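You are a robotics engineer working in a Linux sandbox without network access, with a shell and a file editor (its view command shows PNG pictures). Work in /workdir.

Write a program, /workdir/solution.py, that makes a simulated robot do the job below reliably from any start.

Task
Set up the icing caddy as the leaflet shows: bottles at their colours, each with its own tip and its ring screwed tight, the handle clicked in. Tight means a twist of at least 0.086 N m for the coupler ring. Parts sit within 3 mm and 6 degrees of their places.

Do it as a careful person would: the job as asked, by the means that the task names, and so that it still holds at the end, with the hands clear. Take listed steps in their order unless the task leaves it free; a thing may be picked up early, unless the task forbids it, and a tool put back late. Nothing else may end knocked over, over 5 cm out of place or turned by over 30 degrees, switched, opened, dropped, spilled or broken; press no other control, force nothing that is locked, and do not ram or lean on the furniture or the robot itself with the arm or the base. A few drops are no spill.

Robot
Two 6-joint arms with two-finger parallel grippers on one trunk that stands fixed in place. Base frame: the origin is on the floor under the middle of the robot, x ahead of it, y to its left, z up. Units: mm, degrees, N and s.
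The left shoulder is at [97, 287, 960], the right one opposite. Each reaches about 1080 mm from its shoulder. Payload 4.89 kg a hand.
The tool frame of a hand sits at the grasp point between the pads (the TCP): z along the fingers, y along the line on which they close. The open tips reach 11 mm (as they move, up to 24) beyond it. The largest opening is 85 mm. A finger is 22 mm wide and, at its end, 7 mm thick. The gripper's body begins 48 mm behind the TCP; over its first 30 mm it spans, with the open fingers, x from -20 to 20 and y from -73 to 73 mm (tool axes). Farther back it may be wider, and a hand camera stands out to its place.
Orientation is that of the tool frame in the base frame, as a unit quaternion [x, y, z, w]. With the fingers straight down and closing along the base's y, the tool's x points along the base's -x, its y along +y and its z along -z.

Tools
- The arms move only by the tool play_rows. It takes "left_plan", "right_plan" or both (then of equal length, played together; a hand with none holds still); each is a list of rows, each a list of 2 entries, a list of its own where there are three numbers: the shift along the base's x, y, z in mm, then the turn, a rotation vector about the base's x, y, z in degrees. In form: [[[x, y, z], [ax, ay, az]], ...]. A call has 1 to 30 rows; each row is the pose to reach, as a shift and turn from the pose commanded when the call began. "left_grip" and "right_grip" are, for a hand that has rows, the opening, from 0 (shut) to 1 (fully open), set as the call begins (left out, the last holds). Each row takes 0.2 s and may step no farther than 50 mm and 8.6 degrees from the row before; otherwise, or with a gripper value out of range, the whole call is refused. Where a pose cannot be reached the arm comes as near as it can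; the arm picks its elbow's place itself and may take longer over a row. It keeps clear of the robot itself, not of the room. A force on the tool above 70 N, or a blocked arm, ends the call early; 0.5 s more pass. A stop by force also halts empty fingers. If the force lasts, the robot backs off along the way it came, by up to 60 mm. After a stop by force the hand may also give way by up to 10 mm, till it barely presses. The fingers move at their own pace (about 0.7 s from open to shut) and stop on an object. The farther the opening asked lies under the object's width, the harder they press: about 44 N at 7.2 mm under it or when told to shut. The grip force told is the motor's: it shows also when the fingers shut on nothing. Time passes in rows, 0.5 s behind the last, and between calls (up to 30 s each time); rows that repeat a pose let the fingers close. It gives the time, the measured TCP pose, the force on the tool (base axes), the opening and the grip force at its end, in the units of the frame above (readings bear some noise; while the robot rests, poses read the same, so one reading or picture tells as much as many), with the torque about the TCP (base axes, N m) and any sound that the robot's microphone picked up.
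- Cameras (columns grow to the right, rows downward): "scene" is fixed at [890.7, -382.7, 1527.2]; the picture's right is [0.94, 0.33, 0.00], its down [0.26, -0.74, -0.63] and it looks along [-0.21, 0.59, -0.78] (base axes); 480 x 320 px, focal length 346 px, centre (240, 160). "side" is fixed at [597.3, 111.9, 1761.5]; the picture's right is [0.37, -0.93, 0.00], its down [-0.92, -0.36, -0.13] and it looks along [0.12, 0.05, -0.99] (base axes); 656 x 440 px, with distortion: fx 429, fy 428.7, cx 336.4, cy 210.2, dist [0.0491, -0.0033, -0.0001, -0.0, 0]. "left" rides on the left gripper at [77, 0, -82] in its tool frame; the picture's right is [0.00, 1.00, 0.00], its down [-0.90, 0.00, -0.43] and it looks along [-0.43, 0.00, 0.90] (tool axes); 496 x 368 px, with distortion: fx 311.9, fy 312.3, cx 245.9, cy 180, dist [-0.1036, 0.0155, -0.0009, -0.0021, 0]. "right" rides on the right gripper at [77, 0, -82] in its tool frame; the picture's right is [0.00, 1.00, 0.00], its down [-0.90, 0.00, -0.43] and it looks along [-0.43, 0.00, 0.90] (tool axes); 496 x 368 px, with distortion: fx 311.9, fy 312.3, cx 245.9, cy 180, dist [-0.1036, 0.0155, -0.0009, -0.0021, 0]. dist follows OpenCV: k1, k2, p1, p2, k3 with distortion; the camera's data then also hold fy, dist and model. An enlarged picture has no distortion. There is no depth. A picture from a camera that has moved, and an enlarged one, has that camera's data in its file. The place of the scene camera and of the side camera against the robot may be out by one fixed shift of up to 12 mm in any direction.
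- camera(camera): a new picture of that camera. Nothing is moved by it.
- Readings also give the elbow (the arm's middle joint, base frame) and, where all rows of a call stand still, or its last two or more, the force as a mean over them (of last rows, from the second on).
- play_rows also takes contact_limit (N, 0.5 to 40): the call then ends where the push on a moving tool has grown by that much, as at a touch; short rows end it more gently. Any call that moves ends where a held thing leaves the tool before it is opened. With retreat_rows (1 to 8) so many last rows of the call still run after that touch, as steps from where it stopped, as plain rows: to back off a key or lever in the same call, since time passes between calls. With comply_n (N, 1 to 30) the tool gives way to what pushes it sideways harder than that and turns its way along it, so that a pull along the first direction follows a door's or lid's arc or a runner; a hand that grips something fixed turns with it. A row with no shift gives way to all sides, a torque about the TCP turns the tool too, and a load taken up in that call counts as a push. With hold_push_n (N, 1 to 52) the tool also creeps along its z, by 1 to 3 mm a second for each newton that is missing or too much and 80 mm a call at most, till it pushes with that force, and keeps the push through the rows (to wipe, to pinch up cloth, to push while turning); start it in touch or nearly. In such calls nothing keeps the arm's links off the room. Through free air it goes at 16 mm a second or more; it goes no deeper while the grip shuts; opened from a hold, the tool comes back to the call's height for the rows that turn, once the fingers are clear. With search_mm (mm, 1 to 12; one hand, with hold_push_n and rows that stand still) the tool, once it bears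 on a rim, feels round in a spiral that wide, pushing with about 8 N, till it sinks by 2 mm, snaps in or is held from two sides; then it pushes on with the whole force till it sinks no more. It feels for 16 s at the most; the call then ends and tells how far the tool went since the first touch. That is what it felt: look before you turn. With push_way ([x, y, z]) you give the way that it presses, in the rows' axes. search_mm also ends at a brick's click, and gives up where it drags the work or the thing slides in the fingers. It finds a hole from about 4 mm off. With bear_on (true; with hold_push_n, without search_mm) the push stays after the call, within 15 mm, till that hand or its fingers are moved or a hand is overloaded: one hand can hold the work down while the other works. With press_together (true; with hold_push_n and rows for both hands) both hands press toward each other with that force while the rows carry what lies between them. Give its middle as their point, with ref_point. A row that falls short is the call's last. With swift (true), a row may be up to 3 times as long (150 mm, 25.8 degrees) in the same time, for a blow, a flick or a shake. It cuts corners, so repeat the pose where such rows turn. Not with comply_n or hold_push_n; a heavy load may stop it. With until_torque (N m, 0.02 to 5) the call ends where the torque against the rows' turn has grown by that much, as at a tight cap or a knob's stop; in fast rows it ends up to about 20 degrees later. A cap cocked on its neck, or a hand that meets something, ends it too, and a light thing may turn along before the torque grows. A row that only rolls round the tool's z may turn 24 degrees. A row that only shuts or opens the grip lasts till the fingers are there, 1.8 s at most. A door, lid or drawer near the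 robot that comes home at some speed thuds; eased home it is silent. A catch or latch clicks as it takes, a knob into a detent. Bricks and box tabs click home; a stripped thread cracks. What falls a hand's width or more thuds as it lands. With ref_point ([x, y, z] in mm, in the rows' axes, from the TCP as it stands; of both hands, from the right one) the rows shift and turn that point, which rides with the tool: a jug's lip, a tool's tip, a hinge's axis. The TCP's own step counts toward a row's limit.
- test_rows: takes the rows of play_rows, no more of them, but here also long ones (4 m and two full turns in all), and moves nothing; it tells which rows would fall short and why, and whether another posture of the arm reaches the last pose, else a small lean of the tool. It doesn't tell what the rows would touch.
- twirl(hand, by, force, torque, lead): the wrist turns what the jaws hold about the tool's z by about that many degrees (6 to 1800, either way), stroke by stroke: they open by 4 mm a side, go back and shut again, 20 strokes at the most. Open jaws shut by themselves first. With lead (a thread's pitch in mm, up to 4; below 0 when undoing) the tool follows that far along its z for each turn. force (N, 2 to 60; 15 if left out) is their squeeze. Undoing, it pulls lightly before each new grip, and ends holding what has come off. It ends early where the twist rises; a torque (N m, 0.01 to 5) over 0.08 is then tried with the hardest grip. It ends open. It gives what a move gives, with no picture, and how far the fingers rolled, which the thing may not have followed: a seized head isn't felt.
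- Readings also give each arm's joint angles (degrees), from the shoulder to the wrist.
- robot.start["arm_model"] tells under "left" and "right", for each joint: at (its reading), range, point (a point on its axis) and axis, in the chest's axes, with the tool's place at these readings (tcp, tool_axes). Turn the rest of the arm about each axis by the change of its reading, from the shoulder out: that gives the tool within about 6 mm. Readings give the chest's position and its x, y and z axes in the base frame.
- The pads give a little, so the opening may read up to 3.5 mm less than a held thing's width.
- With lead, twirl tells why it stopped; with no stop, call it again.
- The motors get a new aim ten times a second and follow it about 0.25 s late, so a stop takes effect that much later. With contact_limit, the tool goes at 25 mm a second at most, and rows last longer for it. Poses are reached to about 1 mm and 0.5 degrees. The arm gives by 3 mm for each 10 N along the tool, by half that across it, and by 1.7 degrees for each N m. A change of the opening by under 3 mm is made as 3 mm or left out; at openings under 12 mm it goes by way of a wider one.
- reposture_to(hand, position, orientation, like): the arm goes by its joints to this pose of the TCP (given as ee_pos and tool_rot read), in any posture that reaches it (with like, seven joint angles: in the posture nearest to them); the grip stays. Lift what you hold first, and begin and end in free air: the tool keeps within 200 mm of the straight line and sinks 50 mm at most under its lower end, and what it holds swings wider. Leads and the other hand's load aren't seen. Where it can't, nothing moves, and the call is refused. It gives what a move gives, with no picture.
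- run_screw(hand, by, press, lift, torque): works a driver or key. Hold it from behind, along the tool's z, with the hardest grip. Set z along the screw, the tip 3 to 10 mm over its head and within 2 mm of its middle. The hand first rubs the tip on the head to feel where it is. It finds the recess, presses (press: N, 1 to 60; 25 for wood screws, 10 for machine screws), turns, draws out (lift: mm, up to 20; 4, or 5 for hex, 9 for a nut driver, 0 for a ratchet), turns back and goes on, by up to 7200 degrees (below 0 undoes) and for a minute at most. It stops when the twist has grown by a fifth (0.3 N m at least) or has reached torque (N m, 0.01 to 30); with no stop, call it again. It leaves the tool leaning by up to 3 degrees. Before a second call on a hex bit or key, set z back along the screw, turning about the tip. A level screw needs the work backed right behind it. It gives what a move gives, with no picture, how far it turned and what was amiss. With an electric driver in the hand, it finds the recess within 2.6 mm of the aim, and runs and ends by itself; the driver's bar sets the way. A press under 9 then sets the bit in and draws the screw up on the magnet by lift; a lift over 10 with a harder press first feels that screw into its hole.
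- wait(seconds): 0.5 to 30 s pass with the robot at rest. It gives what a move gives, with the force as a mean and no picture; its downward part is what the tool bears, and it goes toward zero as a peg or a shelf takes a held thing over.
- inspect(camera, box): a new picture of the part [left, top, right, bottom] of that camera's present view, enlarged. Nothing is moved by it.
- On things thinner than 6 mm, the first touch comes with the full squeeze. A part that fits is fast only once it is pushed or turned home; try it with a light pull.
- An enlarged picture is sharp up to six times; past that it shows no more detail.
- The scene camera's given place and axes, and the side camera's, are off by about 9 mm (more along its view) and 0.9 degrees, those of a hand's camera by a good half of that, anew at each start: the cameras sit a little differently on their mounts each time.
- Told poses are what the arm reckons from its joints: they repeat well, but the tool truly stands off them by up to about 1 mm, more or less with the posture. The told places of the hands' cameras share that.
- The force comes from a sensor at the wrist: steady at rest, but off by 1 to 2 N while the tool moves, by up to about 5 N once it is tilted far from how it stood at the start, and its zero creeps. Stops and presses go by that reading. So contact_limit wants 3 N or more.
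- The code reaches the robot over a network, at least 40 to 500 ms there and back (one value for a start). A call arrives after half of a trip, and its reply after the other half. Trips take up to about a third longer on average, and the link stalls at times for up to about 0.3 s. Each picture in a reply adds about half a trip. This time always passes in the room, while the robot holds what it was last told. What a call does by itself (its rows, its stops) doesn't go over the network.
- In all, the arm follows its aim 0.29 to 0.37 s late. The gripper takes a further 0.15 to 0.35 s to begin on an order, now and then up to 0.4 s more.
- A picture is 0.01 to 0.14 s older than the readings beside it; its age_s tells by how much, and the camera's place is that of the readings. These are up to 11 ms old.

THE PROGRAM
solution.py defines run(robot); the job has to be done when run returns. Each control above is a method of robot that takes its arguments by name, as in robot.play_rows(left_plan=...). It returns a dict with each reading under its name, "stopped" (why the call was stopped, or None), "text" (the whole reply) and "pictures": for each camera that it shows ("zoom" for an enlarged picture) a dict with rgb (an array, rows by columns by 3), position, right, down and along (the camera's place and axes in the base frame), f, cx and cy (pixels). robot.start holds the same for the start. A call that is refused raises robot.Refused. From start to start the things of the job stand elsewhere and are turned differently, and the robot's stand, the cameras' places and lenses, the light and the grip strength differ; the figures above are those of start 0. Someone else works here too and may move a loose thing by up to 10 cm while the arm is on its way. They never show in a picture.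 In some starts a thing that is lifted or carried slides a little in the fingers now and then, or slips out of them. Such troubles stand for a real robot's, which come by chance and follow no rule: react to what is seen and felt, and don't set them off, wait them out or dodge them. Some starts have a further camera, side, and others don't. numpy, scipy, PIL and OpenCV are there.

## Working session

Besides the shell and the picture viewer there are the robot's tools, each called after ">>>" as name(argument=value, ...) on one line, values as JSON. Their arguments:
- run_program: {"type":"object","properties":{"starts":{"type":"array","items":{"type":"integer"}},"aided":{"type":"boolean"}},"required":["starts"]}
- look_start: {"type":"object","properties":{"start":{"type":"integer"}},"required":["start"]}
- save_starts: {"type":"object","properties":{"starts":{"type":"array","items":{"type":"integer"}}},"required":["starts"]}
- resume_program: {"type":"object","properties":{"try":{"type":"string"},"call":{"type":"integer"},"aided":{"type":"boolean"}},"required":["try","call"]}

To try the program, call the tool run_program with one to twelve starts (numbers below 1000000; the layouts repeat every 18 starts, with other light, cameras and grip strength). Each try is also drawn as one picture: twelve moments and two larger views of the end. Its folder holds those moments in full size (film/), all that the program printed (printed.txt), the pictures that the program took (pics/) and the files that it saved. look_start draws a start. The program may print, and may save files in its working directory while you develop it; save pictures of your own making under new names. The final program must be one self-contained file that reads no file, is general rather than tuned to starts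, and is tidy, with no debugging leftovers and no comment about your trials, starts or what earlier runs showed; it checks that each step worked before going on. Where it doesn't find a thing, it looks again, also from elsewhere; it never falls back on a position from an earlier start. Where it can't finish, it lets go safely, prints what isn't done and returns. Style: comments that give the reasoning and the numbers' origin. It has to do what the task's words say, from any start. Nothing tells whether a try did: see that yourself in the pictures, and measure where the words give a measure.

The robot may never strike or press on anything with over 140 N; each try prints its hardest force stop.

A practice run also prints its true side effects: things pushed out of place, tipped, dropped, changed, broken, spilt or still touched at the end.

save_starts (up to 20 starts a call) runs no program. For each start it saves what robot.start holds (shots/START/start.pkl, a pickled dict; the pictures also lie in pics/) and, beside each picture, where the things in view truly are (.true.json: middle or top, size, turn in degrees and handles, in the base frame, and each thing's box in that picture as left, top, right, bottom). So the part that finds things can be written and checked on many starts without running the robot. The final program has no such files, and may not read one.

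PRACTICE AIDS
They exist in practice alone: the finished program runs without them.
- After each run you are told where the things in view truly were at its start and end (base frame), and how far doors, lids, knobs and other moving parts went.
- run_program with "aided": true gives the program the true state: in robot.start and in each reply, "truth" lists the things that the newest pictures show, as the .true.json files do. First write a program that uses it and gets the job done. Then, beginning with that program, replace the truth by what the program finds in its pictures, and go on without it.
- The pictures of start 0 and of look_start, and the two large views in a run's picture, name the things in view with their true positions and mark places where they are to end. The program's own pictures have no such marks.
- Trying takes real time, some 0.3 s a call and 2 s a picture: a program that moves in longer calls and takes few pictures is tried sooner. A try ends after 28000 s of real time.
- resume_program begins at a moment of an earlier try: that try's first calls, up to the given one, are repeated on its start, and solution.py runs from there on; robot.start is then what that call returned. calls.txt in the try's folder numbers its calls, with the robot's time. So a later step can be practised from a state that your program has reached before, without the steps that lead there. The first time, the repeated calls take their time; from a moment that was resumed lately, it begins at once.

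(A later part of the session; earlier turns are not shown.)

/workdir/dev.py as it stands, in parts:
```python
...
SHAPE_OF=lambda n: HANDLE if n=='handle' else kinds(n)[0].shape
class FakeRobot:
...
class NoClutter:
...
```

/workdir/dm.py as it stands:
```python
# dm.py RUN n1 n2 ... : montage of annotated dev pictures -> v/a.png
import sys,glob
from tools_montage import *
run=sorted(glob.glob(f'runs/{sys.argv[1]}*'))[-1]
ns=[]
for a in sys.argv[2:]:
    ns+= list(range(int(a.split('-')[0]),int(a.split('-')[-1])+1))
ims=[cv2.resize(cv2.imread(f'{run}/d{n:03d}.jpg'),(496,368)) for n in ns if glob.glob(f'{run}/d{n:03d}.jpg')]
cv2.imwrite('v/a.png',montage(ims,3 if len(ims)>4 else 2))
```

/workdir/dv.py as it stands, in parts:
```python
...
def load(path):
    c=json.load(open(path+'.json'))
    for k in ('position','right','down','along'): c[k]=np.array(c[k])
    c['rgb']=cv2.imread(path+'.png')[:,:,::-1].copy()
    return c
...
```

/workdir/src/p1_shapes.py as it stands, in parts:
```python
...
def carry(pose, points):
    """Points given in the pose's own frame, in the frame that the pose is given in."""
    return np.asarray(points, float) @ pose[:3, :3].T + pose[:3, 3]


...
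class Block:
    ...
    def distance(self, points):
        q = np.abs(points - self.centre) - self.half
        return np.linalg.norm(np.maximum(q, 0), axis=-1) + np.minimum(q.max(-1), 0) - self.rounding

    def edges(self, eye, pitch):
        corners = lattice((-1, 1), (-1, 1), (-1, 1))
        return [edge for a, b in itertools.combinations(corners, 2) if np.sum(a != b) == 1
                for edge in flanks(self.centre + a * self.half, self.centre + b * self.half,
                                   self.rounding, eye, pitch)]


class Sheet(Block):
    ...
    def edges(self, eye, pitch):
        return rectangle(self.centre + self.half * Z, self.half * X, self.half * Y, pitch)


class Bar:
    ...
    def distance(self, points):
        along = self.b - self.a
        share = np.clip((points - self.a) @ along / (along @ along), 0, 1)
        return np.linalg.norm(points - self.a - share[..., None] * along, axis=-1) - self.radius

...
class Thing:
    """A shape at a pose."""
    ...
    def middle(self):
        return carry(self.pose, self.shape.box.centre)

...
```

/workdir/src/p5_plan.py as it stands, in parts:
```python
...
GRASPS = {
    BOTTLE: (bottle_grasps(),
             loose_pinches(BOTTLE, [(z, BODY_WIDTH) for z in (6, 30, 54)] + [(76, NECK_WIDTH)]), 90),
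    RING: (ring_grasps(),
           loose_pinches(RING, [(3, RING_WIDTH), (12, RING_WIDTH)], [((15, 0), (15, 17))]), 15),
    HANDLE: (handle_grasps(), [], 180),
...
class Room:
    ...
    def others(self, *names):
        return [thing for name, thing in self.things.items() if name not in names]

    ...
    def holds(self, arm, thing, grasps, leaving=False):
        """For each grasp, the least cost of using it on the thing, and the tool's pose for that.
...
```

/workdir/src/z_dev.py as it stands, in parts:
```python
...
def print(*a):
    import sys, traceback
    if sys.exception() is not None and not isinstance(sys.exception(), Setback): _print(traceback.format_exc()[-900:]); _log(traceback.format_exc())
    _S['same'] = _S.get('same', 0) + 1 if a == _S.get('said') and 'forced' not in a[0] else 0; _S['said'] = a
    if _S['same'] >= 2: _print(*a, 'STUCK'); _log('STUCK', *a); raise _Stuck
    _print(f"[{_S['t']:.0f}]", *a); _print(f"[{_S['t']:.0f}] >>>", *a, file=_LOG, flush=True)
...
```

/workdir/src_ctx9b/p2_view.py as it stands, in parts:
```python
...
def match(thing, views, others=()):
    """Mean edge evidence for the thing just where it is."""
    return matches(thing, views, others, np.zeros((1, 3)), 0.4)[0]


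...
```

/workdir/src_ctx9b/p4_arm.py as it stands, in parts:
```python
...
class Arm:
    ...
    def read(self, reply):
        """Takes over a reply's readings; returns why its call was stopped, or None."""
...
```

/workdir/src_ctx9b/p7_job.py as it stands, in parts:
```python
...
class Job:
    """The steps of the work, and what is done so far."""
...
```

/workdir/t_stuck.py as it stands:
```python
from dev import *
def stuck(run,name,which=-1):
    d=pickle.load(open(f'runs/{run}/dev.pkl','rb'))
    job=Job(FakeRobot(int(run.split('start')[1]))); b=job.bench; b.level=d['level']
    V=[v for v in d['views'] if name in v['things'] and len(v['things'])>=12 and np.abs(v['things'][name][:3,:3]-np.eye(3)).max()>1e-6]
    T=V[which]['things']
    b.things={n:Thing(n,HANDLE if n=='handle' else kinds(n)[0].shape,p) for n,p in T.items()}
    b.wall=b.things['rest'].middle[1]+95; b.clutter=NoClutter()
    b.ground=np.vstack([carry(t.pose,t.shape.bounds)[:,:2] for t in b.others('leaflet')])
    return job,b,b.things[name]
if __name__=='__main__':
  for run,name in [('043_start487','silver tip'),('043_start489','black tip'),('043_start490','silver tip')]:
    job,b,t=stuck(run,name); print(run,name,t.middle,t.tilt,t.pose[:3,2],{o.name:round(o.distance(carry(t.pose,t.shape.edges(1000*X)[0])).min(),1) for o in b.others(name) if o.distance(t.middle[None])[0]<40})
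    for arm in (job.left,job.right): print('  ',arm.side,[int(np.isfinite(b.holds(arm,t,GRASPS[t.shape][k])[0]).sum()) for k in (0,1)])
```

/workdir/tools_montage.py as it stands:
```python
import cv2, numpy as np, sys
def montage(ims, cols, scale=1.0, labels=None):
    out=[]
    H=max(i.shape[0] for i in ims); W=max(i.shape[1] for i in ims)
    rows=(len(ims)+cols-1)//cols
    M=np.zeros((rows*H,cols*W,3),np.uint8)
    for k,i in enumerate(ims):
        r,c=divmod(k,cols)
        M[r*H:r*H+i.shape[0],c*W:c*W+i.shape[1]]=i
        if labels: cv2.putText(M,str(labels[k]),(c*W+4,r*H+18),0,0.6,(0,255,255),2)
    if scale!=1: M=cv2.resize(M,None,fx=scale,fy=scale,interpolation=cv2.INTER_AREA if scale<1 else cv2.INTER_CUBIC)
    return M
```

View /workdir/runs/043_start489/film.png

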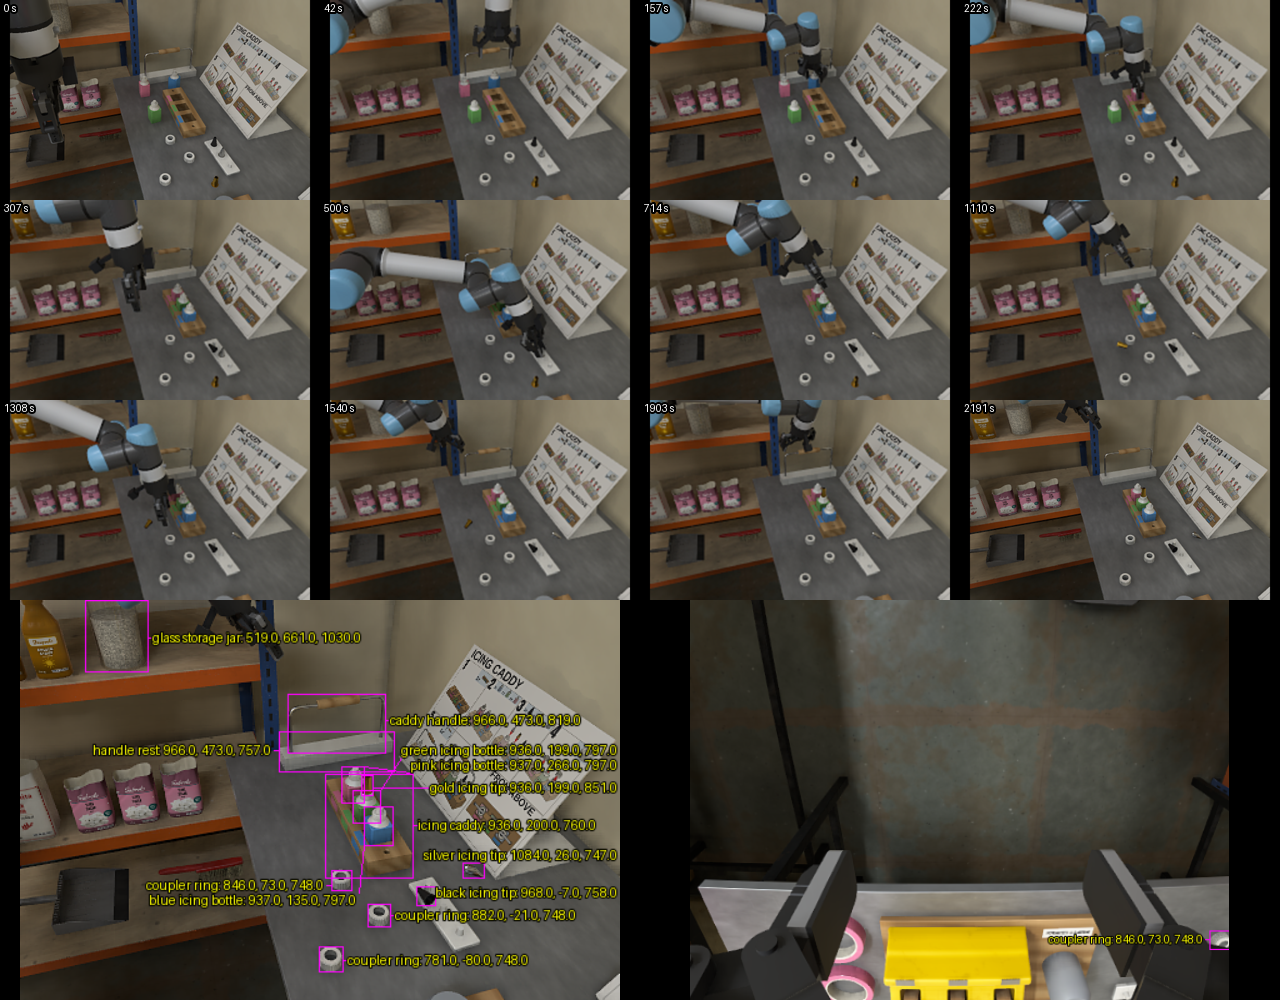

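```bash
cd /workdir && for r in $(ls runs | cut -c1-3 | sort -u); do n=$(cat runs/${r}_*/log.txt 2>/dev/null | grep -c "FORCED DROP.*tip"); m=$(cat runs/${r}_*/log.txt 2>/dev/null | grep -c "FORCED DROP"); [ "$m" -gt 0 ] && echo "$r runs $(ls -d runs/${r}_* | wc -l) tipdrops $n all $m stuck: $(grep -h STUCK runs/${r}_*/log.txt | cut -c1-70 | sed 's/.*STUCK Setback: //' | tr '\n' '|')"; done; cat src/p3_find.py
```

```text
020 runs 6 tipdrops 8 all 14 stuck: the green bottle isn't in sight.|the black tip isn't in sight.|the blue bottle isn't in sight.|no hand can get at the black tip.|the pink bottle isn't in sight.|
022 runs 6 tipdrops 6 all 19 stuck: no hand can get at the green ring.|
024 runs 6 tipdrops 8 all 14 stuck: no hand can get at the gold tip.|no hand can get at the green bottle.|
029 runs 6 tipdrops 14 all 25 stuck: no hand can get at the black tip.|no hand can get at the gold tip.|no hand can get at the silver tip.|the fingers didn't close on the silver tip.|the blue ring isn't in sight.|
043 runs 4 tipdrops 11 all 11 stuck: no hand can get at the silver tip.|no hand can get at the gold tip.|no hand can get at the black tip.|the silver tip isn't in sight.|
# ---------------------------------------------------------------------------------------------
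# Finding things: a rough search by colour over the whole bench, then a check by their edges
# ---------------------------------------------------------------------------------------------

def headings(pose, step, period=360):
    """The pose turned about the vertical in steps; a symmetric thing repeats after `period`."""
    return [turn(Z, angle) @ pose for angle in np.arange(0, period, step)]


def outline(half_x, half_y, z):
    return np.vstack([points for points, _ in rectangle(z * Z, half_x * X, half_y * Y, 25)])


class Kind:
    """A kind of thing: its shape, the poses it rests in, and colours at points on and round it.

    `spots` serve in wide views; `skin` holds the thing's own colours alone, for close ones.
    """

    def __init__(self, name, shape, stances, spots, skin=None):
        self.name, self.shape, self.stances = name, shape, stances
        self.spots, self.skin = spots, skin or spots


def bottle_kind(colour):
    body, neck = lattice((-17, 17), (-17, 17), (8, 32, 56)), [(0, 0, 76), (0, 0, 88)]
    return Kind(colour + " bottle", BOTTLE, headings(np.eye(4), 15, 90) + headings(LYING[BOTTLE], 15),
                [(colour, body), ("colourless", neck)])


def ring_kinds(colour):
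    """The rings are all alike; each is named after the bottle that it will go on."""
    flat = [("white", circle(17 * Z, 13, 8)[0]), ("not white", circle(8 * Z, 28, 12)[0])]
    flipped = [("white", circle(0 * Z, 15, 8)[0]), flat[1]]
    on_edge = [("white", lattice((-15, -7), (-7, 7), (3, 14))),
               ("not white", np.r_[lattice((0,), (-28, 28), (0, 17)), lattice((0,), (-12, 12), (-20, 37))])]
    return [Kind(colour + " ring", RING, stances, spots, spots[:1]) for stances, spots in
            (([np.eye(4)], flat), ([RING_FLIPPED], flipped), (headings(LYING[RING], 15), on_edge))]


def tip_kind(finish):
    """Its skin is sampled all over, so that a highlight along it doesn't decide its colour."""
    shape, inside = TIPS[finish], lattice((-4, 4), (-4, 4), (4, 12, 20))
    skin = np.vstack([circle(z * Z, radius, 3)[0] for z, radius in ((4, 7), (10, 6.5), (16, 6), (22, 4.3))])
    return Kind(finish + " tip", shape, [np.eye(4)] + headings(LYING[shape], 15),
                [("busy", inside), (finish, inside), ("calm", circle(15 * Z, 34, 20)[0])], [(finish, skin)])


KINDS = [
    Kind("caddy", CADDY, headings(np.eye(4), 4),
         [(colour, lattice((x - 12, x, x + 12), (LABEL_Y,), (CADDY_TOP,))) for colour, x in POCKET_X.items()]
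         + [("wood", lattice((-122, -100, 100, 122), (-32, 32), (CADDY_TOP,)))]),
    Kind("leaflet", LEAFLET, headings(LEAFLET_STANCE, 3),
         [("white", np.r_[lattice(range(-200, 201, 50), (-143,), (0,)),
                          lattice((-203, 203), (-110, -70), (0,))]),
          ("not white", lattice(range(-200, 201, 50), (-162,), (8,))),
          ("not white", lattice((-228, 228), (-140, -110), (0,)))]),
    Kind("rest", REST, headings(np.eye(4), 3, 180),
         [("white", outline(128, 18, 33)), ("not white", outline(150, 46, 33))]),
    Kind("rack", RACK, headings(np.eye(4), 5, 180),
         [("white", outline(68, 17, RACK_TOP)), ("not white", outline(84, 33, RACK_TOP))]),
    *map(bottle_kind, POCKET_X),
    *itertools.chain(*map(ring_kinds, POCKET_X)),
    *map(tip_kind, ("black", "gold", "silver"))]


def kinds(name):
    return [kind for kind in KINDS if kind.name == name]


def colour_agreement(spots, thing, views, others):
    """The product, over the spots' colours, of how well the thing's points show them."""
    score = 1.0
    for name, points in spots:
        points, total, count = carry(thing.pose, points), 0.0, 1e-6
        for view in views:
            pixels = view.project(points)
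            shown = view.shows(pixels) & ~hidden(points, view.pose[:3, 3], others)
            total, count = total + sample(view.looks(name), pixels[shown]).sum(), count + shown.sum()
        score *= total / count
    return score


class Overview:
    """Wide views, laid over a level grid: how each cell looks at a given height."""
    CELL = 4.0  # three or four pixels of a wide view, and a fifth of the smallest part's width

    def __init__(self, views, low, high):
        self.views, self.low = views, np.array(low, float)
        self.cells = np.stack(np.meshgrid(*[np.arange(a, b, self.CELL) for a, b in zip(low, high)],
                                          indexing="ij"), -1)
        self.pixels, self.layers = {}, {}

    def without(self, things, edges_of=()):
        other = copy.copy(self)
        other.views, other.layers = [view.without(things, edges_of) for view in self.views], {}
        return other

    def points(self, height):
        return np.dstack([self.cells, np.full(self.cells.shape[:2], height)])

    def layer(self, name, height):
        """How much each cell at that height looks like the named colour, over all views of it."""
        level = int(round(height / self.CELL))
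        if level not in self.pixels:
            points = self.points(level * self.CELL)
            self.pixels[level] = [view.project(points).astype("f4") for view in self.views]
        if (name, level) not in self.layers:
            total, count = 0.0, 0.3  # the 0.3 makes several views that agree count for more than one
            for view, pixels in zip(self.views, self.pixels[level]):
                shown = view.shows(pixels)
                total, count = total + sample(view.looks(name), pixels) * shown, count + shown
            self.layers[name, level] = (total / count).astype("f4")
        return self.layers[name, level]

    def colour_score(self, kind, stance):
        """For each cell, how well the colours agree with the kind resting there in that stance."""
        score = 1.0
        for name, points in kind.spots:
            moved = (np.roll(self.layer(name, z), (-round(x / self.CELL), -round(y / self.CELL)), (0, 1))
                     for x, y, z in carry(stance, points))
            score = score * sum(moved) / len(points)
        return score

    def blobs(self, colours, width, heights):
        """For each cell and height, how well a cube of that width round it shows all the colours."""
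        size = (round(width / self.CELL),) * 2 + (round(width / np.diff(heights)[0]),)
        stacks = [np.dstack([self.layer(name, z) for z in heights]) for name in colours]
        return np.prod([ndimage.uniform_filter(stack, size, mode="constant") for stack in stacks], 0)

    def candidates(self, kind, level, allowed=True):
        """Places where the kind may rest at that level, best first: (colour score, likely poses)."""
        stances = [shift(0, 0, level) @ stance for stance in kind.stances]
        scores = np.array([self.colour_score(kind, stance) for stance in stances])
        best = scores.max(0) * allowed
        peaks = np.argwhere((best == ndimage.maximum_filter(best, 5)) & (best > 0.05))
        return [(best[i, j], [shift(*self.cells[i, j], 0) @ stance for k, stance in enumerate(stances)
                              if k == 0 or scores[k, i, j] > 0.6 * best[i, j]])
                for i, j in sorted(peaks, key=lambda peak: -best[tuple(peak)])]


def best_first(found):
    """Sorts (score, thing) entries."""
    return sorted(found, key=lambda entry: -entry[0])


def nearest_views(views, point, count=5):
    showing = [view for view in views if view.shows(view.project(point))]
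    return sorted(showing, key=lambda view: -view.pixels_per_mm(point))[:count]


def buried(thing, others):
    """Whether the thing would stand partly inside another."""
    points = carry(thing.pose, thing.shape.edges(1000 * X)[0])
    return any(np.mean(other.distance(points, 0) < -2) > 0.1 for other in others if other.shape is not CADDY)


def taken(thing, others):
    """Whether a known thing of its size is at that place already."""
    return any(np.linalg.norm(thing.middle - other.middle) < 15 for other in others
               if other.shape is thing.shape or {other.shape, thing.shape} <= set(TIPS.values()))


def slid(thing, views, others, span, step, upwards=0):
    """The thing where its edges match best within `span` mm (and `upwards`), and that match."""
    offsets = lattice(*[np.arange(-reach, reach + 0.1, step) for reach in (span, span, upwards)])
    scores = matches(thing, views, others, offsets, slack=0.6 * step)
    return scores.max(), thing.at(shift(offsets[scores.argmax()]) @ thing.pose)


def settle(kind, poses, views, others, span=10, tries=1):
    """The kind's best edge fit near the given resting poses, and its score."""
    things = [Thing(kind.name, kind.shape, pose) for pose in poses]
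    size, fits = kind.shape.box.half.max(), [(0.0, things[0])]
    views = nearest_views(views, things[0].middle) if size < 80 else views
    rough = best_first([slid(thing, views, others, span, 2) for thing in things if views])
    for _, thing in rough[:tries]:
        thing = fit(slid(thing, views, others, 6, 1)[1], views, SWIVEL, others, reach=1.5 + 0.04 * size)
        if not buried(thing, others):
            fits.append((match(thing, views, others), thing))
    return best_first(fits)[0]


def tumble(kind, point, views, others):
    """The kind's best fits, with their scores, near the point and turned any way at all."""
    step, rolls = (6, (0, 22, 45, 68)) if kind.shape is BOTTLE else (4, (0,))
    things = [Thing(kind.name, kind.shape, shift(point) @ turn(Z, yaw) @ turn(Y, tilt) @ turn(Z, roll)
                    @ shift(-kind.shape.box.centre))
              for tilt in range(0, 181, 15) for roll in rolls
              for yaw in np.linspace(0, 360, int(24 * np.sin(np.radians(tilt))) + 1, endpoint=False)]
    rough = best_first([slid(thing, views, others, 4 * step, step, 4 * step) for thing in things])
    fits = [fit(slid(thing, views, others, step, step / 3, step)[1], views, ANY_WAY, others, reach=step)
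            for _, thing in rough[:24]]
    fits = [fit(thing, views, ANY_WAY, others, reach=2) for thing in fits]
    return [(close_score(kind, thing, views, others), thing) for thing in fits
            if not taken(thing, others) and not buried(thing, others)]


def close_score(kind, thing, views, others):
    """From near by, the edges and the thing's own colours are enough, whatever lies round it."""
    return match(thing, views, others) * np.sqrt(colour_agreement(kind.skin, thing, views, others))


def mistaken(thing, views, others):
    """Whether a tip of another kind fits there better; in some light, black and silver look alike."""
    def score(kind):
        rival = fit(Thing(kind.name, kind.shape, thing.pose), views, ANY_WAY, others, reach=2)
        return close_score(kind, rival, views, others)
    tips = [kind for kind in KINDS if kind.shape in TIPS.values()]
    return thing.shape in TIPS.values() and max(tips, key=score).name != thing.name


def depth_inside(covered):
    """For each cell of the grid, how many mm it lies inside the covered area; below 0 outside it."""
    if not covered.any():
        return np.full(covered.shape, -400.0)
    cells = ndimage.distance_transform_edt(covered) - ndimage.distance_transform_edt(~covered)
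    return cells * Overview.CELL


class Clutter:
    """Light or coloured things of unknown shape on the bench, such as the neighbouring job's.

    Only their ground plan is known, so they count as rising steeply from their outline, 3 mm for
    each mm, to 135 mm, just over a tape dispenser. Only leaflets are taller (270 mm), and they lean
    away at the bench's back, from x = `back` on.
    """
    name = "clutter"

    def __init__(self, overview, level, back):
        covered = np.pad(overview.layer("clutter", level) > 0.55, 20, "edge")
        covered = ndimage.binary_fill_holes(ndimage.binary_closing(covered, iterations=3))
        covered = ndimage.binary_opening(covered, np.ones((12, 12)))  # drops what is ring-sized
        # Grey pieces of them pass for bench, so bays in the outline count too, up to 140 mm wide.
        self.inside = depth_inside(depth_inside(covered) > -70)[20:-20, 20:-20] - 70
        self.low, self.level, self.back = overview.low, level, back

    def depth(self, points):
        """How far inside the outline the points lie, seen from above."""
        cells = (points[..., :2] - self.low) / Overview.CELL
        return ndimage.map_coordinates(self.inside, np.moveaxis(cells, -1, 0), order=1, mode="nearest")

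    def distance(self, points, exact_within=None):
        depth, height = self.depth(points), points[..., 2] - self.level
        over_top = np.minimum(height - 135, np.maximum(height - 270, self.back - points[..., 0]))
        return np.maximum.reduce([-depth, (height - 15 - 3 * depth) / np.hypot(1, 3), over_top])


def apart(found):
    """The (score, thing) entries, best first, less those at the place of a better one."""
    found = best_first(found)
    return [(score, thing) for k, (score, thing) in enumerate(found)
            if all(np.linalg.norm(thing.middle - better.middle) > 15 for _, better in found[:k])]


def find(kind, views, overview, level, others, allowed, count=1):
    """The likeliest things of that kind, best first, each with a score from edges and colours."""
    seeds = overview.candidates(kind, level, allowed)[:count + 3]
    fits = [settle(kind, poses, views, others, tries=3)
            for colour, poses in seeds if colour > 0.4 * seeds[0][0]]
    for rack in others:
        if rack.shape is RACK and kind.shape in TIPS.values():  # tips may stand anywhere on it
            fits += [settle(kind, [rack.pose @ shift(x, 0, RACK_TOP)], views, others, span=26)
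                     for x in (-50, 0, 50)]
    small = [other for other in others if other.shape.box.half.max() < 20]
    return apart([(edges * np.sqrt(colour_agreement(kind.spots, thing, views, others)), thing)
                  for edges, thing in fits
                  if all(np.linalg.norm(thing.middle - other.middle) > 15 for other in small)])
```

```bash
cd /workdir && cat > t_stuck2.py <<'E'
from t_stuck import *
import re
CASES=[]
for f in sorted(glob.glob('runs/*/log.txt')):
    names=set(re.findall(r"no hand can get at the (\w+ \w+)",open(f).read()))
    CASES+=[(f.split('/')[1],n) for n in names]
def last(run,name):
    d=pickle.load(open(f'runs/{run}/dev.pkl','rb'))
    job=Job(FakeRobot(int(run.split('start')[1]))); b=job.bench; b.level=d['level']
    t0=[int(re.match(r'\[(\d+)',l).group(1)) for l in open(f'runs/{run}/log.txt') if 'no hand can get at the '+name in l][0]
    T=[v for v in d['views'] if v['t']>=t0-1 and name in v['things']]
    T=(T or d['views'][-1:])[0]['things']
    b.things={n:Thing(n,SHAPE_OF(n),p) for n,p in T.items()}
    b.wall=b.things['rest'].middle[1]+95; b.clutter=NoClutter()
    b.ground=np.vstack([carry(t.pose,t.shape.bounds)[:,:2] for t in b.others('leaflet')])
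    return job,b,b.things[name]
if __name__=='__main__':
  for run,name in CASES:
    try: job,b,t=last(run,name)
    except Exception as e: print(run,name,'?',repr(e)[:50]); continue
    print(run,name,t.middle.round(),round(t.tilt),{o.name:round(float(o.distance(carry(t.pose,t.shape.edges(1000*X)[0])).min()),1) for o in b.others(name) if o.distance(t.middle[None])[0]<40},[[int(np.isfinite(b.holds(arm,t,GRASPS[t.shape][k])[0]).sum()) for k in (0,1)] for arm in (job.left,job.right)])
E
python t_stuck2.py
```

```text
017_start0 black tip [970.  83. 747.] 102 {'leaflet': 16.3, 'rack': 6.4} [[10, 0], [1, 1]]
017_start2 gold tip [981. -26. 748.] 99 {'rack': 0.4} [[10, 34], [2, 3]]
017_start4 blue bottle [1029.  441.  786.] 0 {} [[10, 0], [0, 0]]
017_start6 silver tip [1045. -186.  747.] 105 {} [[0, 0], [15, 11]]
019_start2 gold tip [825. 280. 748.] 99 {'caddy': -0.3, 'green bottle': 20.9} [[0, 3], [0, 0]]
020_start50 black tip [1042.    7.  747.] 102 {} [[0, 0], [1, 0]]
022_start62 green ring [880. 510. 757.] 58 {'rest': -12.2} [[0, 0], [0, 0]]
024_start103 gold tip [886. 196. 756.] 171 {'caddy': -0.1, 'green bottle': 20.7} [[0, 15], [0, 0]]
024_start81 green bottle [765. 313. 759.] 90 {'caddy': 6.2} [[0, 83], [0, 49]]
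029_start209 black tip [888. 217. 747.] 102 {'caddy': 0.4, 'green bottle': 24.1} [[0, 0], [0, 0]]
029_start209 silver tip [835. 133. 850.] 0 {'blue bottle': 0.3} [[26, 37], [20, 32]]
029_start307 gold tip [1109.  -54.  748.] 99 {} [[0, 0], [0, 0]]
029_start314 silver tip [1036. -109.  748.] 105 {} [[0, 0], [2, 0]]
029_start328 green ring [736. 203. 748.] 180 {'blue ring': -1.4} [[0, 18], [0, 12]]
040_start469 gold tip [1063.  -95.  748.] 99 {} [[0, 0], [4, 1]]
041_start468 gold tip [1063. -109.  749.] 99 {} [[0, 0], [7, 2]]
041_start477 gold tip [ 972. -269.  758.] 0 {} [[0, 0], [24, 15]]
041_start486 gold tip [1060. -153.  748.] 99 {} [[0, 0], [10, 17]]
043_start487 silver tip [901.  89. 746.] 105 {'caddy': 3.3} [[0, 4], [0, 0]]
043_start488 gold tip [983. -27. 749.] 99 {'rack': 1.9} [[11, 34], [2, 2]]
043_start489 black tip [1085.   27.  747.] 102 {'leaflet': 12.7} [[0, 0], [0, 0]]
043_start490 silver tip [734. 548. 796.] 0 {'rest': 6.0} [[0, 0], [0, 0]]
```

```bash
cd /workdir && f=$(grep -l "STUCK.*didn't close" runs/029*/log.txt); echo $f; grep -E "TAKE|>>>|refit silver|STUCK" $f | tail -9 | cut -c1-200; echo; grep -h "TAKE.*tip.*open 48" -A6 runs/*/log.txt | grep -E "TAKE.*open 48|in hand|>>>" | cut -c1-170 | head -30
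```

```text
runs/029_start319/log.txt
[709] TAKE silver tip left cost 27.0 open 28 lean 24 yaw 9 -> lean 61 yaw -95 [678.   98.2 743.3]
[737]   refit silver tip d [1.7 5.3 0. ] turn [-0.   0.   4.2] m 0.29 #77
[747] >>> Setback: the fingers didn't close on the silver tip.
[876] TAKE silver tip left cost 27.0 open 28 lean 24 yaw 15 -> lean 61 yaw -95 [678.   98.2 743.3]
[905]   refit silver tip d [5.6 1.5 0. ] turn [ 0.   0.  -1.2] m 0.31 #91
[915] >>> Setback: the fingers didn't close on the silver tip.
[1033] TAKE silver tip left cost 27.0 open 28 lean 24 yaw 12 -> lean 61 yaw -95 [678.   98.2 743.3]
[1061]   refit silver tip d [5.5 1.8 0. ] turn [-0.   0.  -0.4] m 0.33 #105
[1074] STUCK Setback: the fingers didn't close on the silver tip.

[1336] TAKE gold tip left cost 30.9 open 48 lean 18 yaw 6 -> lean 12 yaw -0 [658.  244.8 750.7]
[1362]   in hand gold tip d [-0. -0.  0.] turn [-0.  0. -0.] m 0.51->0.51 w 34.8 g 20.1 #157 TRUE d [ 0.5 -1.3 -0. ] tilt 98 (believed 99)
[2749] TAKE black tip left cost 34.9 open 48 lean 3 yaw 4 -> lean 12 yaw -135 [638.3 199.7 750.6]
[2788]   in hand black tip d [-0. -0.  0.] turn [ 0.  0. -0.] m 0.46->0.46 w 35.2 g 29.2 #267 TRUE d [-0.1  0.9 -1.1] tilt 101 (believed 102)
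[1307] TAKE gold tip left cost 43.2 open 48 lean 24 yaw -26 -> lean 20 yaw -37 [689.9 115.9 751.4]
[1337]   in hand gold tip d [-0. -0.  0.] turn [0. 0. 0.] m 0.43->0.43 w 34.8 g 33.1 #129 
[909] TAKE gold tip left cost 35.8 open 48 lean 20 yaw -80 -> lean 24 yaw -45 [757.9  99.9 751. ]
[939]   in hand gold tip d [ 0.4  0.  -1.2] turn [-0.  18.4  0. ] m 0.39->0.53 w 34.4 g 32.4 #102 TRUE d [-1.2  0.   1.2] tilt 96 (believed 99)
[611] TAKE gold tip left cost 33.0 open 48 lean 12 yaw -25 -> lean 12 yaw -45 [873.9   7.9 751.8]
[638]   in hand gold tip d [0. 0. 0.] turn [ 0. -0.  0.] m 0.49->0.49 w 34.4 g 19.8 #69 TRUE d [ 0.  -0.2  1.3] tilt 97 (believed 100)
[2089] TAKE gold tip left cost 42.8 open 48 lean 24 yaw 12 -> lean 20 yaw 37 [757.9 -35.9 750.8]
[2124]   in hand gold tip d [ 0.  0. -0.] turn [ 0.  0. -0.] m 0.48->0.48 w 34.7 g 31.8 #220 TRUE d [-0.5 -0.2 -0.7] tilt 102 (believed 100)
[1304] TAKE black tip right cost 47.3 open 48 lean 9 yaw 17 -> lean 20 yaw 125 [769.7  -8.3 752.5]
[1331]   in hand black tip d [-0.  0.  0.] turn [-0. -0.  0.] m 0.56->0.56 w 35.1 g 23.3 #126 TRUE d [0.1 1.1 1.2] tilt 103 (believed 102)
[1549] TAKE gold tip left cost 40.1 open 48 lean 4 yaw 3 -> lean 20 yaw -143 [642.1 239.9 750.8]
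[1583]   in hand gold tip d [0. 0. 0.] turn [ 0. -0. -0.] m 0.34->0.34 w 34.3 g 22.1 #154 TRUE d [ 1.9 -0.1 -0.7] tilt 98 (believed 100)
[701] TAKE gold tip right cost 41.4 open 48 lean 24 yaw 3 -> lean 9 yaw 2 [686.  244.8 751.3]
[739]   in hand gold tip d [0.2 0.  1.2] turn [-0.  0.  0.] m 0.34->0.45 w 34.5 g 33.4 #57 TRUE d [-2.1  0.3 -0.5] tilt 100 (believed 100)
[864] TAKE gold tip right cost 14.8 open 48 lean 6 yaw -13 -> lean 24 yaw 135 [ 955.4 -186.4  751.3]
[911] >>> Setback: forced drop.
[1115] TAKE gold tip right cost 45.6 open 48 lean 24 yaw -11 -> lean 6 yaw 5 [662.  196.8 752.1]
[1151]   in hand gold tip d [-0.2 -0.   2. ] turn [-0. -0.  0.] m 0.35->0.45 w 34.4 g 31.4 #76 TRUE d [-2.1  0.2  0.2] tilt 101 (believed 99)
[450] TAKE gold tip right cost 13.6 open 48 lean 12 yaw -98 -> lean 12 yaw 0 [ 945.1 -196.6  751.2]
[494] >>> Setback: forced drop.
```

```bash
cd /workdir && grep -E "(tumble|close) silver tip|>>>|MISTAKEN silver" runs/043_start490/log.txt | awk '/849\.|85[0-9]\.|score 0\.[2-9]|>>>/' | grep -E "score 0\.[2-9]|>>>|close|-> \[8[45]" | cut -c1-135 | sed 's/TRUE.*//' | tail -40; python dm.py 043_start490 79 80 91 92
```

```text
[296] >>> Setback: forced drop.
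[708] >>> Setback: forced drop.
[821]   close silver tip [852.1 112.1 757.1] tilt 105 edges 0.40 colour 0.35 MISTAKEN
[842]   close silver tip [855.   20.3 757.1] tilt 105 edges 0.16 colour 0.39 
[852]   close silver tip [850.2 -34.  757.1] tilt 105 edges 0.13 colour 0.34 
[883]   tumble silver tip seed [842.  96. 772.] -> [849.6 107.4 753.6] tilt 133 score 0.35 #79 
[975]   tumble silver tip seed [966. 560. 772.] -> [949.8 539.3 777.3] tilt 99 score 0.21 #87 
[1023]   tumble silver tip seed [710. 140. 756.] -> [687.5 122.5 738.4] tilt 171 score 0.37 #91 
[1056] >>> Setback: forced drop.
[1464]   tumble silver tip seed [842.  96. 772.] -> [849.6 107.6 753.7] tilt 132 score 0.35 #133 
[1618] >>> Setback: the silver tip isn't in sight.
[1783]   close silver tip [851.7 111.9 757.1] tilt 105 edges 0.39 colour 0.36 
[2031]   tumble silver tip seed [842.  96. 772.] -> [849.6 107.5 753.7] tilt 133 score 0.33 #188 
[2153]   tumble silver tip seed [710. 140. 756.] -> [687.6 122.6 738.5] tilt 171 score 0.35 #198 
[2172]   tumble silver tip seed [670. 512. 828.] -> [679.7 504.2 805.8] tilt 120 score 0.21 #200 
[2192] >>> Setback: no hand can get at the silver tip.
[2363]   close silver tip [851.8 112.2 757.1] tilt 105 edges 0.41 colour 0.34 MISTAKEN
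[2382]   close silver tip [855.2  20.  757.1] tilt 105 edges 0.15 colour 0.34 
[2618]   tumble silver tip seed [846.  96. 772.] -> [849.7 107.3 753.5] tilt 133 score 0.33 #243 
[2743]   tumble silver tip seed [966. 560. 772.] -> [950.  538.6 776.9] tilt 98 score 0.21 #255 
[2769]   tumble silver tip seed [710. 144. 756.] -> [685.7 120.6 740.2] tilt 176 score 0.33 #257 
[2769] >>> Setback: the silver tip isn't in sight.
[3190]   tumble silver tip seed [842.  96. 772.] -> [849.7 107.5 753.7] tilt 132 score 0.34 #298 
[3242]   tumble silver tip seed [837. 316. 851.] -> [843.6 302.6 869.7] tilt 159 score 0.10 #302 
[3341]   tumble silver tip seed [710. 140. 756.] -> [687.7 122.3 738.6] tilt 170 score 0.36 #310 
[3341] >>> Setback: no hand can get at the silver tip.
[3514]   close silver tip [852.  112.4 757.1] tilt 105 edges 0.41 colour 0.34 MISTAKEN
[3755]   tumble silver tip seed [842.  96. 772.] -> [849.5 107.6 754.2] tilt 131 score 0.35 #351 
[3780]   tumble silver tip seed [670. 512. 820.] -> [679.2 505.2 802.7] tilt 121 score 0.20 #353 
[3870]   tumble silver tip seed [654. 544. 788.] -> [664.6 542.7 764.3] tilt 133 score 0.20 #361 
[3887]   tumble silver tip seed [966. 560. 772.] -> [949.9 539.6 777. ] tilt 97 score 0.20 #363 
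[3904] >>> Setback: the silver tip isn't in sight.
[4097]   close silver tip [851.1 113.  757.1] tilt 105 edges 0.39 colour 0.35 MISTAKEN
[4336]   tumble silver tip seed [842.  96. 772.] -> [849.5 107.5 753.9] tilt 132 score 0.36 #406 
[4452]   tumble silver tip seed [1054.  -84.  860.] -> [1063.2  -82.1  843.1] tilt 83 score 0.23 #416 
[4491] >>> Setback: the silver tip isn't in sight.
[4910]   tumble silver tip seed [842.  96. 772.] -> [849.5 107.4 753.9] tilt 132 score 0.35 #461 
```

View /workdir/v/a.png

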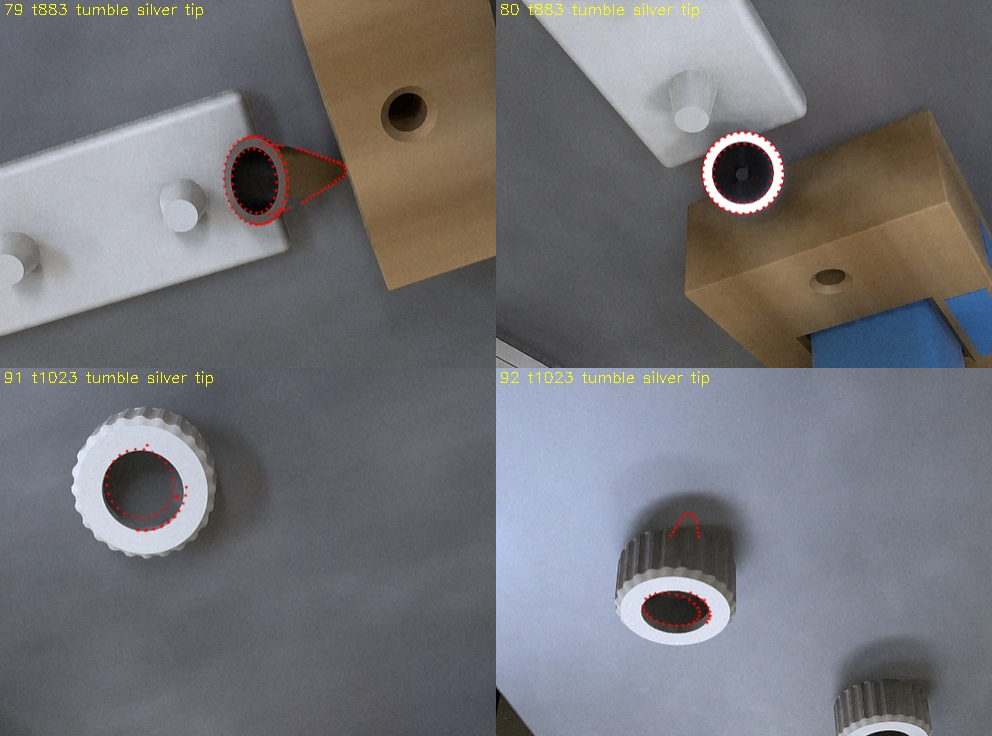

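```bash
cd /workdir && python - <<'E'
import re,glob,numpy as np
T=[];W=[]
for f in sorted(glob.glob('runs/*/log.txt')):
    L=open(f).read().split('\n')
    for i,l in enumerate(L):
        m=re.search(r'tumble (\w+ \w+) seed .* -> \[([^\]]*)\] tilt (\d+) score ([\d.]+) #(\d+) TRUE \[([^\]]*)\] (\d+)',l)
        if not m: continue
        p=np.array(m.group(2).split(),float); t=np.array(m.group(6).split(','),float); s=float(m.group(4))
        e=(s,f[5:17].replace('_start','/'),m.group(1),p.round().astype(int).tolist(),int(m.group(3)),'M' if 'MISTAKEN' in L[i+1] else '')
        (T if np.linalg.norm(p-t)<5 else W).append(e)
print(len(T),len(W))
print('true, low:'); [print('  ',*e) for e in sorted(T) if e[0]<0.42 or e[5]]
print('wrong, high:'); [print('  ',*e) for e in sorted(W,reverse=True) if e[0]>0.235]
E
```

```text
39 481
true, low:
   0.19 024/78/ blue bottle [742, 454, 761] 90 
   0.33 043/490 silver tip [850, 107, 754] 133 
   0.33 043/490 silver tip [850, 108, 754] 133 
   0.34 043/490 silver tip [850, 108, 754] 132 
   0.35 043/490 silver tip [850, 107, 754] 132 
   0.35 043/490 silver tip [850, 107, 754] 133 
   0.35 043/490 silver tip [850, 108, 754] 131 M
   0.35 043/490 silver tip [850, 108, 754] 132 M
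   0.36 043/490 silver tip [850, 108, 754] 132 M
   0.37 024/79/ pink bottle [886, 265, 797] 0 
   0.38 043/488 silver tip [789, 155, 748] 105 
   0.4 022/63/ pink bottle [836, 266, 797] 0 
   0.4 029/209 pink bottle [837, 265, 797] 1 
   0.41 029/209 silver tip [719, -68, 755] 147 
wrong, high:
   0.56 022/66/ gold tip [772, 162, 756] 179 
   0.51 022/62/ green ring [880, 510, 757] 58 
   0.49 022/62/ blue ring [878, 510, 756] 58 
   0.47 022/62/ green ring [1073, -2, 809] 95 
   0.47 022/62/ blue ring [861, 509, 757] 58 
   0.46 022/62/ green ring [865, 508, 759] 59 
   0.45 043/489 silver tip [877, 502, 749] 43 M
   0.45 022/62/ green ring [1074, -2, 808] 95 
   0.42 022/62/ green ring [1063, -3, 818] 96 
   0.42 022/62/ blue ring [842, 509, 756] 59 
   0.42 022/62/ blue ring [809, 507, 757] 59 
   0.41 022/62/ green ring [1104, -2, 783] 96 
   0.4 022/62/ blue ring [1080, -1, 784] 96 
   0.37 043/490 silver tip [688, 122, 738] 171 
   0.37 043/489 silver tip [968, -7, 757] 101 M
   0.37 029/209 silver tip [1096, -34, 782] 123 
   0.36 043/490 silver tip [688, 122, 739] 170 
   0.36 043/490 gold tip [850, 107, 754] 133 M
   0.36 043/489 silver tip [968, -7, 757] 101 M
   0.36 029/209 silver tip [1101, -34, 777] 122 
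   0.36 029/209 silver tip [1094, -34, 784] 123 
   0.35 043/490 silver tip [688, 123, 738] 171 
   0.35 043/489 silver tip [968, -7, 758] 99 
   0.35 043/489 silver tip [968, -7, 757] 101 M
   0.34 043/489 silver tip [968, -7, 758] 101 
   0.34 029/209 silver tip [1093, -34, 783] 124 
   0.34 022/62/ blue ring [1066, 1, 781] 96 
   0.33 043/490 silver tip [686, 121, 740] 176 
   0.33 043/490 gold tip [850, 107, 754] 133 
   0.32 022/62/ blue ring [836, 264, 812] 35 
   0.31 022/62/ blue ring [834, 131, 811] 46 
   0.3 029/209 silver tip [1077, -55, 864] 85 
   0.29 029/209 silver tip [1099, -62, 847] 85 
   0.29 029/209 silver tip [820, 505, 755] 60 
   0.28 043/490 gold tip [850, 108, 757] 122 
   0.28 043/489 silver tip [860, 497, 757] 22 
   0.28 040/480 gold tip [817, 520, 847] 122 
   0.28 029/307 silver tip [1123, 37, 803] 138 
   0.28 029/307 silver tip [1104, 37, 810] 115 
   0.28 022/62/ green ring [834, 131, 814] 39 
   0.28 022/62/ blue ring [863, -78, 738] 11 
   0.28 022/62/ blue ring [835, 132, 815] 26 
   0.27 029/209 silver tip [849, 44, 744] 65 
   0.27 022/62/ blue ring [834, 130, 814] 34 
   0.27 022/62/ blue ring [833, 131, 813] 44 
   0.27 022/62/ blue ring [833, 130, 812] 130 
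   0.26 029/209 silver tip [1088, -41, 825] 153 
   0.26 022/62/ green ring [863, -28, 739] 8 
   0.26 022/62/ blue ring [1091, -21, 845] 94 
   0.26 022/62/ blue ring [835, 264, 812] 141 
   0.26 022/62/ blue ring [833, 131, 812] 131 
   0.26 022/62/ blue ring [832, 200, 810] 137 
   0.25 043/490 gold tip [785, 549, 835] 122 
   0.25 029/209 silver tip [1061, -51, 875] 86 
   0.25 029/209 blue ring [861, -71, 740] 4 
   0.25 024/103 silver tip [758, 496, 782] 104 
   0.25 022/65/ pink bottle [838, 327, 793] 171 
   0.25 022/62/ blue ring [863, -26, 738] 15 
   0.25 022/62/ blue ring [863, -76, 738] 12 
   0.24 041/481 gold tip [802, 172, 787] 9 
   0.24 029/307 silver tip [1127, 39, 781] 124 
   0.24 029/209 silver tip [726, 77, 745] 18 
   0.24 022/62/ green ring [865, -82, 740] 56 
   0.24 022/62/ blue ring [866, -83, 739] 58 
   0.24 022/62/ blue ring [862, 33, 742] 45 
   0.24 022/62/ blue ring [862, 32, 742] 44 
   0.24 022/62/ blue ring [837, 198, 812] 27 
```

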